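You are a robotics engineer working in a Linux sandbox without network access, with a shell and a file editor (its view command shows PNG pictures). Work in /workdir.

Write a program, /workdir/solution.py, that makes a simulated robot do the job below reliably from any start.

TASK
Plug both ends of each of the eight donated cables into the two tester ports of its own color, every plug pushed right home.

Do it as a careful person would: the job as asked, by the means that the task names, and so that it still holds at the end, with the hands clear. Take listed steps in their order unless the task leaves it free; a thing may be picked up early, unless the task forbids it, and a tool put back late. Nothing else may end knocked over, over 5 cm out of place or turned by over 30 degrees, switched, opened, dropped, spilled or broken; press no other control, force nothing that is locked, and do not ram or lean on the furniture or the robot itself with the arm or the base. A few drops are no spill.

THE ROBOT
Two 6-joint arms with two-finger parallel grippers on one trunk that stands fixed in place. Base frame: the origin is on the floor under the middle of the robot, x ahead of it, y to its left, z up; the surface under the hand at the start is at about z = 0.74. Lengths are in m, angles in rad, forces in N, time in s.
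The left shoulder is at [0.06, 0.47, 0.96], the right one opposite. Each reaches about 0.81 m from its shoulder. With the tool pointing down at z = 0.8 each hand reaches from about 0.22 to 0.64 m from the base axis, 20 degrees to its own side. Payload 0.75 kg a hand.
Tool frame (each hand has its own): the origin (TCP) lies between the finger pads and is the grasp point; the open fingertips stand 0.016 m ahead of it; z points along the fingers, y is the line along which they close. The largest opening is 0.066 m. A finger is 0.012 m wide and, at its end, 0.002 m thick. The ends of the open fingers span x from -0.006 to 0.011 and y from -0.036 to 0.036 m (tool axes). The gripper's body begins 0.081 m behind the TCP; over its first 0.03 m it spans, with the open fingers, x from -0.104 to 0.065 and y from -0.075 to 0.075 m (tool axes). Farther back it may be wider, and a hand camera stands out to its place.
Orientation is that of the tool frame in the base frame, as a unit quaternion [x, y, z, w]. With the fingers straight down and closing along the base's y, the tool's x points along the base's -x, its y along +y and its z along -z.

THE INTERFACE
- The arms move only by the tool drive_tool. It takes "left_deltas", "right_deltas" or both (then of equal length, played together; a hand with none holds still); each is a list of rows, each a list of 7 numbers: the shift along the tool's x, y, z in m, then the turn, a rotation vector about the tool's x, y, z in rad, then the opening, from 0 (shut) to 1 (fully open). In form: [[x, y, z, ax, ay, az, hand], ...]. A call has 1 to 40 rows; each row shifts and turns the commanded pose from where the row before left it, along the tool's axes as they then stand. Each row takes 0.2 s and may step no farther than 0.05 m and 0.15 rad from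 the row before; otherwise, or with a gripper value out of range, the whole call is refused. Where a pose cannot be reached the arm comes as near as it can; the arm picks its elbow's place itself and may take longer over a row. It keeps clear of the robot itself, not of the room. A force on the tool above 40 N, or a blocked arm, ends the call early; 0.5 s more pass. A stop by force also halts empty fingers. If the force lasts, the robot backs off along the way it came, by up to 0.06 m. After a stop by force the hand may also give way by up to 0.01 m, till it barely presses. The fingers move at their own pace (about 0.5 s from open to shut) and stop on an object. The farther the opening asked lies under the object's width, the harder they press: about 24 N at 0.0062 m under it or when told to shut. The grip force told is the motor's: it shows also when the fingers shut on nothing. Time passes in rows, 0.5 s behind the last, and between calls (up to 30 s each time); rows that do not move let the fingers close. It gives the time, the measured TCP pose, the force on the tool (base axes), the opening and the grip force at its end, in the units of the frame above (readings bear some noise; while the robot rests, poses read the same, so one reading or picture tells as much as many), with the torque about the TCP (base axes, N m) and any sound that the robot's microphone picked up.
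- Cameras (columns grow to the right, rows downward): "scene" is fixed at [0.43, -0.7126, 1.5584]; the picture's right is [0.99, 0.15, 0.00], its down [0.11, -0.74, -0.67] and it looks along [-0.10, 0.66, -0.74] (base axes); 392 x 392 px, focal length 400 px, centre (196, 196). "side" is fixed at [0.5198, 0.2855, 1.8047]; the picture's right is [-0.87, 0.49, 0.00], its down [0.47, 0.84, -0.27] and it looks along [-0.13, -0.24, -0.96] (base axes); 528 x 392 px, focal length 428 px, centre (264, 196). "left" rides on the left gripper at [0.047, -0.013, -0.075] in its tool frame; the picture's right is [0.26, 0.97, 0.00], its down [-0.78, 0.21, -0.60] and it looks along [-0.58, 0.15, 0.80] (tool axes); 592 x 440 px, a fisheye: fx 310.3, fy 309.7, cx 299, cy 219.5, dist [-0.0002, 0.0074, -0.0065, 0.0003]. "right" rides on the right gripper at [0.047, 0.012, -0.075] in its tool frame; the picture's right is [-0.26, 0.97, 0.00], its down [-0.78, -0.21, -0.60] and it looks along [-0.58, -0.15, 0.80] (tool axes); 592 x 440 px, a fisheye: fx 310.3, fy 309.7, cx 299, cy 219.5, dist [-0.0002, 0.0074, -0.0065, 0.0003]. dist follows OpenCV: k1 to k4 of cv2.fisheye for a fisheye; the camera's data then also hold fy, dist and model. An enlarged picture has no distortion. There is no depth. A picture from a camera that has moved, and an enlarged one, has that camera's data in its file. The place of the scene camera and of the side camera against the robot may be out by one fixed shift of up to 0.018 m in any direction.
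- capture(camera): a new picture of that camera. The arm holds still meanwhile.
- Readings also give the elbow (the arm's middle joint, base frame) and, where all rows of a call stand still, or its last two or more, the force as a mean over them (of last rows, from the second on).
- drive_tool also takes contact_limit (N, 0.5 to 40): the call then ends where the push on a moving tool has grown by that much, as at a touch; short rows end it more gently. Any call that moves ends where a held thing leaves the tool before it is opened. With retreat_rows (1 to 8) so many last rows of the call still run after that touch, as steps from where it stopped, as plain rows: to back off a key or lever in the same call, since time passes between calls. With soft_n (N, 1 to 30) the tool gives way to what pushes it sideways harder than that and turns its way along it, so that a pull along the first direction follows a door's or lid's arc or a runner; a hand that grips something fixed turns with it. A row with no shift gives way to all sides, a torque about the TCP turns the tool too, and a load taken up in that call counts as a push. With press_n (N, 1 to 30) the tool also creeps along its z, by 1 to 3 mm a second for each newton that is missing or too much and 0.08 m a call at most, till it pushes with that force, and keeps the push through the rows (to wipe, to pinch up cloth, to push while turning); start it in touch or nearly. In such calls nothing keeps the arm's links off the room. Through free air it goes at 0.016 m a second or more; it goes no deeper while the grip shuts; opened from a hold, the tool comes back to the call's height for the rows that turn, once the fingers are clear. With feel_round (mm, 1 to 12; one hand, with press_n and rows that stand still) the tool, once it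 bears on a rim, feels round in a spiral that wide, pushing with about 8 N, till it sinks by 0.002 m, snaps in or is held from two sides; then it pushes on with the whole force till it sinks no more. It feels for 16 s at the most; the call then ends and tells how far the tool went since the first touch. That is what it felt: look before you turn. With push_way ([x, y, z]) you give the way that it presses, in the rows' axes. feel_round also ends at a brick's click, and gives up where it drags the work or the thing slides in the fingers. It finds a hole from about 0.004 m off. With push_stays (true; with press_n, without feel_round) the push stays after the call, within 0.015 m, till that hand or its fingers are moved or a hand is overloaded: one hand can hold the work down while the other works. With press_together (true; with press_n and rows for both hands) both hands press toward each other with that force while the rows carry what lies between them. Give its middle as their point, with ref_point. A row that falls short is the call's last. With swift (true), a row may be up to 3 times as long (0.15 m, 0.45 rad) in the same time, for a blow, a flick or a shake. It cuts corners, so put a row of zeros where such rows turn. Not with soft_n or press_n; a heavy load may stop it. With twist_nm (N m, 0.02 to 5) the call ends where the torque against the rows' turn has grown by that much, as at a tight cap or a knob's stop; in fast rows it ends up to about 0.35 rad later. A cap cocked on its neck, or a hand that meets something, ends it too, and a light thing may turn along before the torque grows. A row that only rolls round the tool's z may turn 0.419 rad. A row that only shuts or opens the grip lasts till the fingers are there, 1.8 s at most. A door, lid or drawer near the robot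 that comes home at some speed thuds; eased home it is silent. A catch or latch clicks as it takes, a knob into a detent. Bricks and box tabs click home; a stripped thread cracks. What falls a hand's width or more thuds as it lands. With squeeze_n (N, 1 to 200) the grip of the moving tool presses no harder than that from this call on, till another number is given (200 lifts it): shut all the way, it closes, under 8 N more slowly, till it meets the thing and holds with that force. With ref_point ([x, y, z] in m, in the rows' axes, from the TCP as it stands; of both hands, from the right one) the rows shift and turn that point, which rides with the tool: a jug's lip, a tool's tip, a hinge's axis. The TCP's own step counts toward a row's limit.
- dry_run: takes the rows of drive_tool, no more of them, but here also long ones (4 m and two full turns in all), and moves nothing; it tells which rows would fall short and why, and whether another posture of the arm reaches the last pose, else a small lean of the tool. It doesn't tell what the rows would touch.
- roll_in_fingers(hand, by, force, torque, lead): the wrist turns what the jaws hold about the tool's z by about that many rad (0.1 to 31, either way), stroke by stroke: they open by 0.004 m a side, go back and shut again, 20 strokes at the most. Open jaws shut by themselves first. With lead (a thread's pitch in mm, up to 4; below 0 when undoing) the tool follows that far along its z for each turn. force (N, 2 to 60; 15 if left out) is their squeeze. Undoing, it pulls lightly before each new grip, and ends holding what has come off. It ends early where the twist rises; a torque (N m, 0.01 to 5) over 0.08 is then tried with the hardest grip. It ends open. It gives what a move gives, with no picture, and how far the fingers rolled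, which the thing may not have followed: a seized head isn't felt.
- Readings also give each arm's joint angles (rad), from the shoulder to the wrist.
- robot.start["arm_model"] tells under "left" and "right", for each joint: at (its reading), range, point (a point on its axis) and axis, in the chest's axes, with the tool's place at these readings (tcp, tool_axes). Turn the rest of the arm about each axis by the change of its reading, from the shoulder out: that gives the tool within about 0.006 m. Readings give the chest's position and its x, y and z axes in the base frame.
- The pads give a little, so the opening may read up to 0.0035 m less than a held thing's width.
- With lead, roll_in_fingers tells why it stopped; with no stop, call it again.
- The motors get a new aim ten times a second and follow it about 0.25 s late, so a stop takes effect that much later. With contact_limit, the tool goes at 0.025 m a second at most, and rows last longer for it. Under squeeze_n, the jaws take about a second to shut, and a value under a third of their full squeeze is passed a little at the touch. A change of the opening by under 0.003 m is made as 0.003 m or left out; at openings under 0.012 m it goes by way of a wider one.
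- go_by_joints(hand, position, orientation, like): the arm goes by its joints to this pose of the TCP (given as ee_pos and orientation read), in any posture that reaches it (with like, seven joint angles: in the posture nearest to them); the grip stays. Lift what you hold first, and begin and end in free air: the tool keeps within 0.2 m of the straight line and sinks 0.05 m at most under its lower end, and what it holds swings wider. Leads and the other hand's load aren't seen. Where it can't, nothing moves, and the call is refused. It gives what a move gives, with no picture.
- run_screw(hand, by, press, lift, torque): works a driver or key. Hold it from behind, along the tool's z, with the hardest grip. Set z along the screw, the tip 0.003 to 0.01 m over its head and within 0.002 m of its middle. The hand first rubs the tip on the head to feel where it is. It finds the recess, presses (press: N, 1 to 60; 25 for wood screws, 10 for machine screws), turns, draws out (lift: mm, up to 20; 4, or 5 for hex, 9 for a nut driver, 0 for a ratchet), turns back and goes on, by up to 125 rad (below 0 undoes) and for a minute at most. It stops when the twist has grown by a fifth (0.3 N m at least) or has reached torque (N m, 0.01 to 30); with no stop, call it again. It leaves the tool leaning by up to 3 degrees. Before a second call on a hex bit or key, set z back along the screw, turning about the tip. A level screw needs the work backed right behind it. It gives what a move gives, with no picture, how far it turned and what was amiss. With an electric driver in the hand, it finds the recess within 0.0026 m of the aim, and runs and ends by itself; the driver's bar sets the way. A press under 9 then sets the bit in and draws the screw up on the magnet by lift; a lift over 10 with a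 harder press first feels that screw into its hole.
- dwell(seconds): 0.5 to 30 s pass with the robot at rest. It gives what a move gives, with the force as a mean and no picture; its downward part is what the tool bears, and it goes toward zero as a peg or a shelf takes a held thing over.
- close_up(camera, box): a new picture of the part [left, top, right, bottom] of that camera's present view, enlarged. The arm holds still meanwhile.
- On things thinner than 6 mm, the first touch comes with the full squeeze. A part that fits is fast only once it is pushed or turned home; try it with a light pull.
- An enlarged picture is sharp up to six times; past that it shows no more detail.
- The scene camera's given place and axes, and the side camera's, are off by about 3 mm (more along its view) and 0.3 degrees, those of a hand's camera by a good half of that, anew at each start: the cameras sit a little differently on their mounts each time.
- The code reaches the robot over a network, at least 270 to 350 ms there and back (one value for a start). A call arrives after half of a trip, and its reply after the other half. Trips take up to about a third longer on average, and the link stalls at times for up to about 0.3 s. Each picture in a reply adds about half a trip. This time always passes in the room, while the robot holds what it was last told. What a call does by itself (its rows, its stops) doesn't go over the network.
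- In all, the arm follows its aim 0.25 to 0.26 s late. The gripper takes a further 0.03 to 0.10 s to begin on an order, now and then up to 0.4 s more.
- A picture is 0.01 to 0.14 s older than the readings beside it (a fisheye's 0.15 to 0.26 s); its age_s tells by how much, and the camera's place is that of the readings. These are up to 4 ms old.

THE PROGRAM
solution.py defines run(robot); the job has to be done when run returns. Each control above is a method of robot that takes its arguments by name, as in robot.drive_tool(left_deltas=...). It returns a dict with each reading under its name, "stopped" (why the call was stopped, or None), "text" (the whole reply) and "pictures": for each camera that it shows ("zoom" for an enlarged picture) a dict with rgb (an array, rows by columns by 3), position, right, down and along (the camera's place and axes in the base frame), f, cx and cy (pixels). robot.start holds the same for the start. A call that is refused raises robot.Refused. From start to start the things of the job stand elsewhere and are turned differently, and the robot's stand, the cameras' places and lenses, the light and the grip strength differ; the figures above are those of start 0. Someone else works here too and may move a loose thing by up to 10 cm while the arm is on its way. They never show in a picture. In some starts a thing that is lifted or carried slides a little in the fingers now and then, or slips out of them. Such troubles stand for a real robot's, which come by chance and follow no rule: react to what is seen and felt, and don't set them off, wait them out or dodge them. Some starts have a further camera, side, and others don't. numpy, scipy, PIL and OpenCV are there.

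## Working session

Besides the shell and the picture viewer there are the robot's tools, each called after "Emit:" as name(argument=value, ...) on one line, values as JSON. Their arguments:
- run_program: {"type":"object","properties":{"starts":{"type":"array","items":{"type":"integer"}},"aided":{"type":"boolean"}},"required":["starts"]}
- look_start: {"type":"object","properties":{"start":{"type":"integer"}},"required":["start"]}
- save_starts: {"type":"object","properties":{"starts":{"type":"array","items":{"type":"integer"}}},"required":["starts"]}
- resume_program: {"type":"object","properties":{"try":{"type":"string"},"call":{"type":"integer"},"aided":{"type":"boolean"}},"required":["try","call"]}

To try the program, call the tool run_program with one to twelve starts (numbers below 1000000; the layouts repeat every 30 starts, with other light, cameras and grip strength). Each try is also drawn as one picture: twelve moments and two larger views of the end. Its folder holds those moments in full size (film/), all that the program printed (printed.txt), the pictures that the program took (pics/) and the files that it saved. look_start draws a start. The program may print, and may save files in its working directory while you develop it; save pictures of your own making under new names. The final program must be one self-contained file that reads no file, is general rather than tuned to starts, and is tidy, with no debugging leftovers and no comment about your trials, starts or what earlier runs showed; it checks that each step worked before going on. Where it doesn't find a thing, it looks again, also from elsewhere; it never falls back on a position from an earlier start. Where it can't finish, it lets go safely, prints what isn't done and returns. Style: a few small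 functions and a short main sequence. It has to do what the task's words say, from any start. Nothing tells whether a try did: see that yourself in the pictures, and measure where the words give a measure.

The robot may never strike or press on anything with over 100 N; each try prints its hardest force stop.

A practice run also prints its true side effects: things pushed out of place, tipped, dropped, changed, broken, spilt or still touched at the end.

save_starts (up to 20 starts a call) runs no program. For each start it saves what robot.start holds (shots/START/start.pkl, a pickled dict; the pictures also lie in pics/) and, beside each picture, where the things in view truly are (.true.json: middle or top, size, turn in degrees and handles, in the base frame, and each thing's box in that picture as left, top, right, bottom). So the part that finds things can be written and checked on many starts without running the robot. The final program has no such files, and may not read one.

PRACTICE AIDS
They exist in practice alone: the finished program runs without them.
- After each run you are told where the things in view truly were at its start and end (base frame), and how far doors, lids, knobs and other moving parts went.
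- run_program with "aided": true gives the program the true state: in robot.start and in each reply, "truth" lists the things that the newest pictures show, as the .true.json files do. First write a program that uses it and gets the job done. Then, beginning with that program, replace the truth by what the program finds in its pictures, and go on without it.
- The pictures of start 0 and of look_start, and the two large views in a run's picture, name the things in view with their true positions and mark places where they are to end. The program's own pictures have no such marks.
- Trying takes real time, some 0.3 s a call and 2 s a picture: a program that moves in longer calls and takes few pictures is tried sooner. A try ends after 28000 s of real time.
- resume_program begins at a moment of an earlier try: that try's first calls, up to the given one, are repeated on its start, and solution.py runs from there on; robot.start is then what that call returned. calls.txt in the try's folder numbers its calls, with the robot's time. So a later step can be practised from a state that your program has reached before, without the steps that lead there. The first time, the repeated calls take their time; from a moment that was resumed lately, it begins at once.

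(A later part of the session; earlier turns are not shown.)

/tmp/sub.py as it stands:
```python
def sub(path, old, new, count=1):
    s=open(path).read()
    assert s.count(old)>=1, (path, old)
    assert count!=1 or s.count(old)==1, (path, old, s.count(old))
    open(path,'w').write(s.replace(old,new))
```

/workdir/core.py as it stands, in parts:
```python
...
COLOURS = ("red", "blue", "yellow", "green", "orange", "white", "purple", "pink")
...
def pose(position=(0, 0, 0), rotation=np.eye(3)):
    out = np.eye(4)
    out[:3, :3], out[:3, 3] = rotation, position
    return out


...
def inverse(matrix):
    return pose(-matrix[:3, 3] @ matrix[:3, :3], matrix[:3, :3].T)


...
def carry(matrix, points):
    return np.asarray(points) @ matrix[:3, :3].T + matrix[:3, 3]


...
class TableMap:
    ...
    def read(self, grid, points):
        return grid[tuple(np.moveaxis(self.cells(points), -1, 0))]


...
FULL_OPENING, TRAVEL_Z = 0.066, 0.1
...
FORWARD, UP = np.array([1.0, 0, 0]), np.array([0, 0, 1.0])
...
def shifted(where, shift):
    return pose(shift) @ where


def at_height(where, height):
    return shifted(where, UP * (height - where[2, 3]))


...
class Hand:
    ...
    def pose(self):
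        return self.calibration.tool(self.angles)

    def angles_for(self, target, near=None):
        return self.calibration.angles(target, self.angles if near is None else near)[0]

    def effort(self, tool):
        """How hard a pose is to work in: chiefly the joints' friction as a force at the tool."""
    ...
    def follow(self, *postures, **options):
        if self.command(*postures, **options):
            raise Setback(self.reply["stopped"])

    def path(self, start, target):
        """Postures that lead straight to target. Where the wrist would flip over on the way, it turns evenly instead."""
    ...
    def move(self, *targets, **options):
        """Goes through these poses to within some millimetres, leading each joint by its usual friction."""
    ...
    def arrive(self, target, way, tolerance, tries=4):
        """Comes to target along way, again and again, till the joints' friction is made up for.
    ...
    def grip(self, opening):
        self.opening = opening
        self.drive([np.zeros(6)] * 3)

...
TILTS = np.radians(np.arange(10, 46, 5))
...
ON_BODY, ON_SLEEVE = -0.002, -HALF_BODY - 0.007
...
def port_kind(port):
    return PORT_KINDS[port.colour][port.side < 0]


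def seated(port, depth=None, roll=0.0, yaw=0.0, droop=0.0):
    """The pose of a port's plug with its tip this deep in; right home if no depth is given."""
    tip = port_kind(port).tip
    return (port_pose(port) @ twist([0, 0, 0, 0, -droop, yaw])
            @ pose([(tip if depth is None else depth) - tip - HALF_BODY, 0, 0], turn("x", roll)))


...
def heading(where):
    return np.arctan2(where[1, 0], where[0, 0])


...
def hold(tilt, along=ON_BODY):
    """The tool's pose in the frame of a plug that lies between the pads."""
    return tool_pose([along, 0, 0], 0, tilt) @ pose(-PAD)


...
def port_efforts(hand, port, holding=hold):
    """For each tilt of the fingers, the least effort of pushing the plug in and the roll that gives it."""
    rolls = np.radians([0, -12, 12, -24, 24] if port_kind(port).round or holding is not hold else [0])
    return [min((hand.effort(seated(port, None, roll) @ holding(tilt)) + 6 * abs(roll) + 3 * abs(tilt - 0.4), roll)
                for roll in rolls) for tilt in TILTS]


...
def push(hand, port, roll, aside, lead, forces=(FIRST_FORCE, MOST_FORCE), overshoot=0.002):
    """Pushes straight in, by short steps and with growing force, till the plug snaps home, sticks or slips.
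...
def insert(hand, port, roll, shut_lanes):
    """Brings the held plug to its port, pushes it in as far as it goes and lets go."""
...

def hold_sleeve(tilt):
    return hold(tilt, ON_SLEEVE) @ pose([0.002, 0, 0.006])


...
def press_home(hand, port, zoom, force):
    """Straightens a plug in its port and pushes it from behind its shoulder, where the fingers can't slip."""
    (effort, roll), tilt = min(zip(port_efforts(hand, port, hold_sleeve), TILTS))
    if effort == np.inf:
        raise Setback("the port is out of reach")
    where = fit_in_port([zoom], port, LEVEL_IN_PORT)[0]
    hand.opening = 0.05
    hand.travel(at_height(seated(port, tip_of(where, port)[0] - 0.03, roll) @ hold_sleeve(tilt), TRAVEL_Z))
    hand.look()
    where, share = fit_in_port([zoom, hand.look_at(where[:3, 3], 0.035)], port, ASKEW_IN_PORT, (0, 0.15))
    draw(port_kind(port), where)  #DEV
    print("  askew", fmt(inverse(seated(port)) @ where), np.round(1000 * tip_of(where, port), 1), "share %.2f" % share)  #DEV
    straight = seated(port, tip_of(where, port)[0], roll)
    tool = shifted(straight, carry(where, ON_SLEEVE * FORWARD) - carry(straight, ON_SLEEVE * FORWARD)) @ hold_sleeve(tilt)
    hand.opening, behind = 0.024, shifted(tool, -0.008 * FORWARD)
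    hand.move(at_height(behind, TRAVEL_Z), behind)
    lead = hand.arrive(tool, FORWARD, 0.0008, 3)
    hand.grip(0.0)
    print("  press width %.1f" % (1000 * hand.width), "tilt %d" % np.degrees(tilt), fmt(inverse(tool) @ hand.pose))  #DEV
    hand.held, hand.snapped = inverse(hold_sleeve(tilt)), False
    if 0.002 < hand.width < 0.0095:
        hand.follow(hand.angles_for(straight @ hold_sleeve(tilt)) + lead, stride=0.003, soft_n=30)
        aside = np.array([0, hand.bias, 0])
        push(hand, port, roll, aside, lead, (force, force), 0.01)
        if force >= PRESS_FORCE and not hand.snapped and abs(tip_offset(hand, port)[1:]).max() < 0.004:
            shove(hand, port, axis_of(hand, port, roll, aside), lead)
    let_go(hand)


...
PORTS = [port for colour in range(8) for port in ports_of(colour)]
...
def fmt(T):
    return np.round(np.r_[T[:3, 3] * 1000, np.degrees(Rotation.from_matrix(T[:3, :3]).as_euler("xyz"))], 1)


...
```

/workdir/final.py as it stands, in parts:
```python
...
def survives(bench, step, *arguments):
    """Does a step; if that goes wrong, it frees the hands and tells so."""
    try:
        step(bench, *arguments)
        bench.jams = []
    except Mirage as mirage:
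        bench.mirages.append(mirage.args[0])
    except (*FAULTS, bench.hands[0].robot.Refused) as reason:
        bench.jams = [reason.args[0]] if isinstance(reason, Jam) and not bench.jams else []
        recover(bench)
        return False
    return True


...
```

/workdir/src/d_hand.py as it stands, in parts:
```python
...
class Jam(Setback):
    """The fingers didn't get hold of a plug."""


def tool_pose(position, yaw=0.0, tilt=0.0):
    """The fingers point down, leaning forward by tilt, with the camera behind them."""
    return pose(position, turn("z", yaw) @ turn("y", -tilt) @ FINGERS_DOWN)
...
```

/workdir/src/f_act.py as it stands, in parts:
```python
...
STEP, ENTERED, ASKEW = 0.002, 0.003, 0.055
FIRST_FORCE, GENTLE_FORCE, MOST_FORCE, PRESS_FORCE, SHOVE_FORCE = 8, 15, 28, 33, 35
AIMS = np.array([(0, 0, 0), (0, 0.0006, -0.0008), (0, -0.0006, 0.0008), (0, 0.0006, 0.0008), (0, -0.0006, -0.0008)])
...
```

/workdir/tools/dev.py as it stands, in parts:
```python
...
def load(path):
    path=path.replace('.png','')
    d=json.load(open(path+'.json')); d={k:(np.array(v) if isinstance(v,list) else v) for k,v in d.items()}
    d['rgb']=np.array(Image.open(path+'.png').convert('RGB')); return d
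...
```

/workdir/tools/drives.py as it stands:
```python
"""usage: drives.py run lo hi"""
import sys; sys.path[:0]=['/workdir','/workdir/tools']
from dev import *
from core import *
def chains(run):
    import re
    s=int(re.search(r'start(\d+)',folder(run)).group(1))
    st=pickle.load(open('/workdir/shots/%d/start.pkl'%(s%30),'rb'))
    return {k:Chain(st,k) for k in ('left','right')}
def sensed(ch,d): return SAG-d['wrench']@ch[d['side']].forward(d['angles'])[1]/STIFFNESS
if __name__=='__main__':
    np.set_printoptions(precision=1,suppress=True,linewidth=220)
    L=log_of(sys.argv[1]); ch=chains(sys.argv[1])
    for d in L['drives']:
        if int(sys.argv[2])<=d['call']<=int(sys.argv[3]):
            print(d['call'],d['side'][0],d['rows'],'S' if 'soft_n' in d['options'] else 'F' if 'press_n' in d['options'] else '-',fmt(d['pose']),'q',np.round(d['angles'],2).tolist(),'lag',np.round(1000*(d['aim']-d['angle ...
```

```bash
cd /workdir && cat > /tmp/e12.py <<'EOF'
import sys; sys.path.insert(0,'/tmp')
from sub import sub
F='src/f_act.py'
sub(F, '''def hold_sleeve(tilt):
    return hold(tilt, ON_SLEEVE) @ pose([0.002, 0, 0.006])
''', '''def hold_sleeve(tilt, back=0.0):
    """The more the fingers lean, the farther their tips reach forward; they have to stay behind the plug's body."""
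    return hold(tilt, ON_SLEEVE - back - 0.008 * max(0, tilt - 0.3)) @ pose([0.002, 0, 0.006])


def grip_sleeve(hand, where, tilt, back):
    """Shuts the fingers on the sleeve of a plug in a port, anew and farther back if they meet its body; gives the joint lead."""
    hand.opening, behind = 0.024, where @ hold_sleeve(tilt, back + 0.008)
    hand.move(at_height(behind, TRAVEL_Z), behind)
    for holding in (hold_sleeve(tilt, back), hold_sleeve(tilt, back + 0.003)):
        lead = hand.arrive(where @ holding, FORWARD, 0.0008, 3)
        hand.grip(0.0)
        print("  press width %.1f" % (1000 * hand.width), "tilt %d" % np.degrees(tilt), fmt(inverse(where @ holding) @ hand.pose))  #DEV
        if 0.002 < hand.width < 0.0095:
            hand.held, hand.snapped = inverse(holding), False
            return lead
        hand.grip(0.024)
    return None
''')
s=open(F).read()
a=s.index("    tool = shifted(straight, carry(where, ON_SLEEVE")
b=s.index("        aside = np.array([0, hand.bias, 0])\n        push(")
s=s[:a]+'''    shift = carry(where, ON_SLEEVE * FORWARD) - carry(straight, ON_SLEEVE * FORWARD)
    lead = grip_sleeve(hand, shifted(straight, shift), tilt, port_kind(port).width / 2 * abs(heading(where)))
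    if lead is not None:
        hand.follow(hand.angles_for(straight @ inverse(hand.held)) + lead, stride=0.003, soft_n=30)
'''+s[b:]
open(F,'w').write(s)
EOF
python3 /tmp/e12.py && bash tools/build.sh && sed -n '/^def press_home/,$p' src/f_act.py && cat > /tmp/t33.py <<'EOF'
import sys, zlib, io, pickle, glob; sys.path[:0]=['/workdir']
import core; from core import *
class U(pickle.Unpickler):
    def find_class(self, module, name):
        return super().find_class('core' if module.startswith("core") else module, name)
def old(tilt): return hold(tilt, ON_SLEEVE) @ pose([0.002, 0, 0.006])
for run in ('036_start215','036_start210','036_start211','036_start254','036_start217','034_start128','034_start148'):
    f=sorted(glob.glob('/workdir/runs/%s/state_*.z'%run),key=lambda p:int(p.split('_')[-1][:-2]))[-1]
    bench = U(io.BytesIO(zlib.decompress(open(f, "rb").read()))).load()
    out=[]
    for port in PORTS[4:12]:
        hand=min(bench.hands, key=lambda hand: min(hand.efforts[port]))
        (e0,r0),t0=min(zip(port_efforts(hand,port,old),TILTS)); (e1,r1),t1=min(zip(port_efforts(hand,port,hold_sleeve),TILTS))
        far=hand.effort(seated(port,None,r1)@hold_sleeve(t1,0.009))
        out.append('%s%d %.0f/%d>%.0f/%d(%.0f)'%(COLOURS[port.colour][:2],port.side,e0,np.degrees(t0)+.5,e1,np.degrees(t1)+.5,far))
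    print(run,' '.join(out))
EOF
python3 /tmp/t33.py; bash tools/go.sh "LOG['start']=296; run=probe"
```

```text
def press_home(hand, port, zoom, force):
    """Straightens a plug in its port and pushes it from behind its shoulder, where the fingers can't slip."""
    (effort, roll), tilt = min(zip(port_efforts(hand, port, hold_sleeve), TILTS))
    if effort == np.inf:
        raise Setback("the port is out of reach")
    where = fit_in_port([zoom], port, LEVEL_IN_PORT)[0]
    hand.opening = 0.05
    hand.travel(at_height(seated(port, tip_of(where, port)[0] - 0.03, roll) @ hold_sleeve(tilt), TRAVEL_Z))
    hand.look()
    where, share = fit_in_port([zoom, hand.look_at(where[:3, 3], 0.035)], port, ASKEW_IN_PORT, (0, 0.15))
    draw(port_kind(port), where)  #DEV
    print("  askew", fmt(inverse(seated(port)) @ where), np.round(1000 * tip_of(where, port), 1), "share %.2f" % share)  #DEV
    straight = seated(port, tip_of(where, port)[0], roll)
    shift = carry(where, ON_SLEEVE * FORWARD) - carry(straight, ON_SLEEVE * FORWARD)
    lead = grip_sleeve(hand, shifted(straight, shift), tilt, port_kind(port).width / 2 * abs(heading(where)))
    if lead is not None:
        hand.follow(hand.angles_for(straight @ inverse(hand.held)) + lead, stride=0.003, soft_n=30)
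        aside = np.array([0, hand.bias, 0])
        push(hand, port, roll, aside, lead, (force, force), 0.01)
        if force >= PRESS_FORCE and not hand.snapped and abs(tip_offset(hand, port)[1:]).max() < 0.004:
            shove(hand, port, axis_of(hand, port, roll, aside), lead)
    let_go(hand)
036_start215 ye1 24/30>24/30(23) ye-1 25/45>25/45(23) gr1 27/45>27/45(24) gr-1 30/45>30/45(27) or1 28/45>28/45(25) or-1 25/45>25/45(24) wh1 24/45>24/45(22) wh-1 23/25>23/25(22)
036_start210 ye1 22/25>22/25(22) ye-1 24/35>23/40(22) gr1 25/45>25/45(24) gr-1 28/45>27/45(25) or1 25/45>25/45(24) or-1 24/40>24/40(23) wh1 22/25>22/25(22) wh-1 22/25>22/25(22)
036_start211 ye1 22/25>22/25(22) ye-1 23/25>22/25(22) gr1 24/45>24/45(22) gr-1 25/45>25/45(24) or1 28/45>28/45(25) or-1 26/45>26/45(24) wh1 24/45>24/45(22) wh-1 23/25>23/25(22)
036_start254 ye1 24/45>24/45(22) ye-1 26/45>26/45(24) gr1 28/45>28/45(25) gr-1 25/45>25/45(24) or1 24/45>24/45(22) or-1 23/25>22/25(22) wh1 22/25>22/25(22) wh-1 22/20>22/20(21)
036_start217 ye1 24/35>24/35(23) ye-1 25/45>25/45(23) gr1 27/45>27/45(24) gr-1 30/30>30/45(26) or1 28/45>27/45(25) or-1 25/45>25/45(24) wh1 24/45>24/45(22) wh-1 23/25>23/25(22)
034_start128 ye1 24/45>24/45(22) ye-1 26/45>26/45(24) gr1 28/45>27/45(25) gr-1 25/45>25/45(24) or1 24/35>23/35(23) or-1 22/25>22/25(22) wh1 22/20>22/20(22) wh-1 21/20>21/20(21)
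034_start148 ye1 24/45>24/45(22) ye-1 26/45>25/45(24) gr1 28/45>28/45(25) gr-1 25/45>25/45(24) or1 24/40>24/40(22) or-1 22/25>22/25(22) wh1 22/25>22/25(22) wh-1 21/20>21/20(21)
import sys; sys.path[:0]=['/workdir/frozen']
from core_01163621 import *
LOG['start']=296; run=probe
```

Emit:
resume_program(try="042_start296", call=948)

```text
start 296: the program ran to its end; ended at 1719 s after 102 calls; force stops 0; side effects: none; picture: runs/045_start296/film.png
truly, at the start (base frame, m): red cable middle [0.404, 0.231, 0.743]; red plug middle [0.494, 0.282, 0.745], turned -73.0 degrees; red plug middle [0.501, 0.237, 0.745], turned -73.0 degrees; blue cable middle [0.378, 0.392, 0.743]; blue plug middle [0.474, 0.413, 0.747], turned -91.0 degrees; blue plug middle [0.479, 0.368, 0.747], turned -91.0 degrees; yellow cable middle [0.354, 0.162, 0.743]; yellow plug middle [0.454, 0.183, 0.746], turned -90.0 degrees; yellow plug middle [0.448, 0.138, 0.746], turned -90.0 degrees; green cable middle [0.335, -0.051, 0.744]; green plug middle [0.408, 0.012, 0.746], turned -63.0 degrees; green plug middle [0.437, -0.024, 0.746], turned -64.0 degrees; orange cable middle [0.371, 0.092, 0.743]; orange plug middle [0.482, 0.106, 0.747], turned -94.0 degrees; orange plug middle [0.473, 0.061, 0.747], turned -94.0 degrees; white cable middle [0.326, -0.085, 0.744]
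truly, at the end (base frame, m): red cable middle [0.435, 0.342, 0.771]; red plug middle [0.53, 0.367, 0.792], turned -90.0 degrees; red plug middle [0.528, 0.322, 0.792], turned -90.0 degrees; blue cable middle [0.438, 0.252, 0.768]; blue plug middle [0.532, 0.277, 0.792], turned -90.0 degrees; blue plug middle [0.532, 0.232, 0.792], turned -90.0 degrees; yellow cable middle [0.438, 0.164, 0.776]; yellow plug middle [0.533, 0.188, 0.792], turned -90.0 degrees; yellow plug middle [0.532, 0.142, 0.792], turned -90.0 degrees; green cable middle [0.437, 0.083, 0.768]; green plug middle [0.53, 0.098, 0.792], turned -90.0 degrees; green plug middle [0.53, 0.053, 0.791], turned -90.0 degrees; orange cable middle [0.439, -0.028, 0.773]; orange plug middle [0.541, 0.008, 0.792], turned -91.0 degrees; orange plug middle [0.541, -0.038, 0.792], turned -90.0 degrees; white cable middle [0.439, -0.103, 0.768]
```

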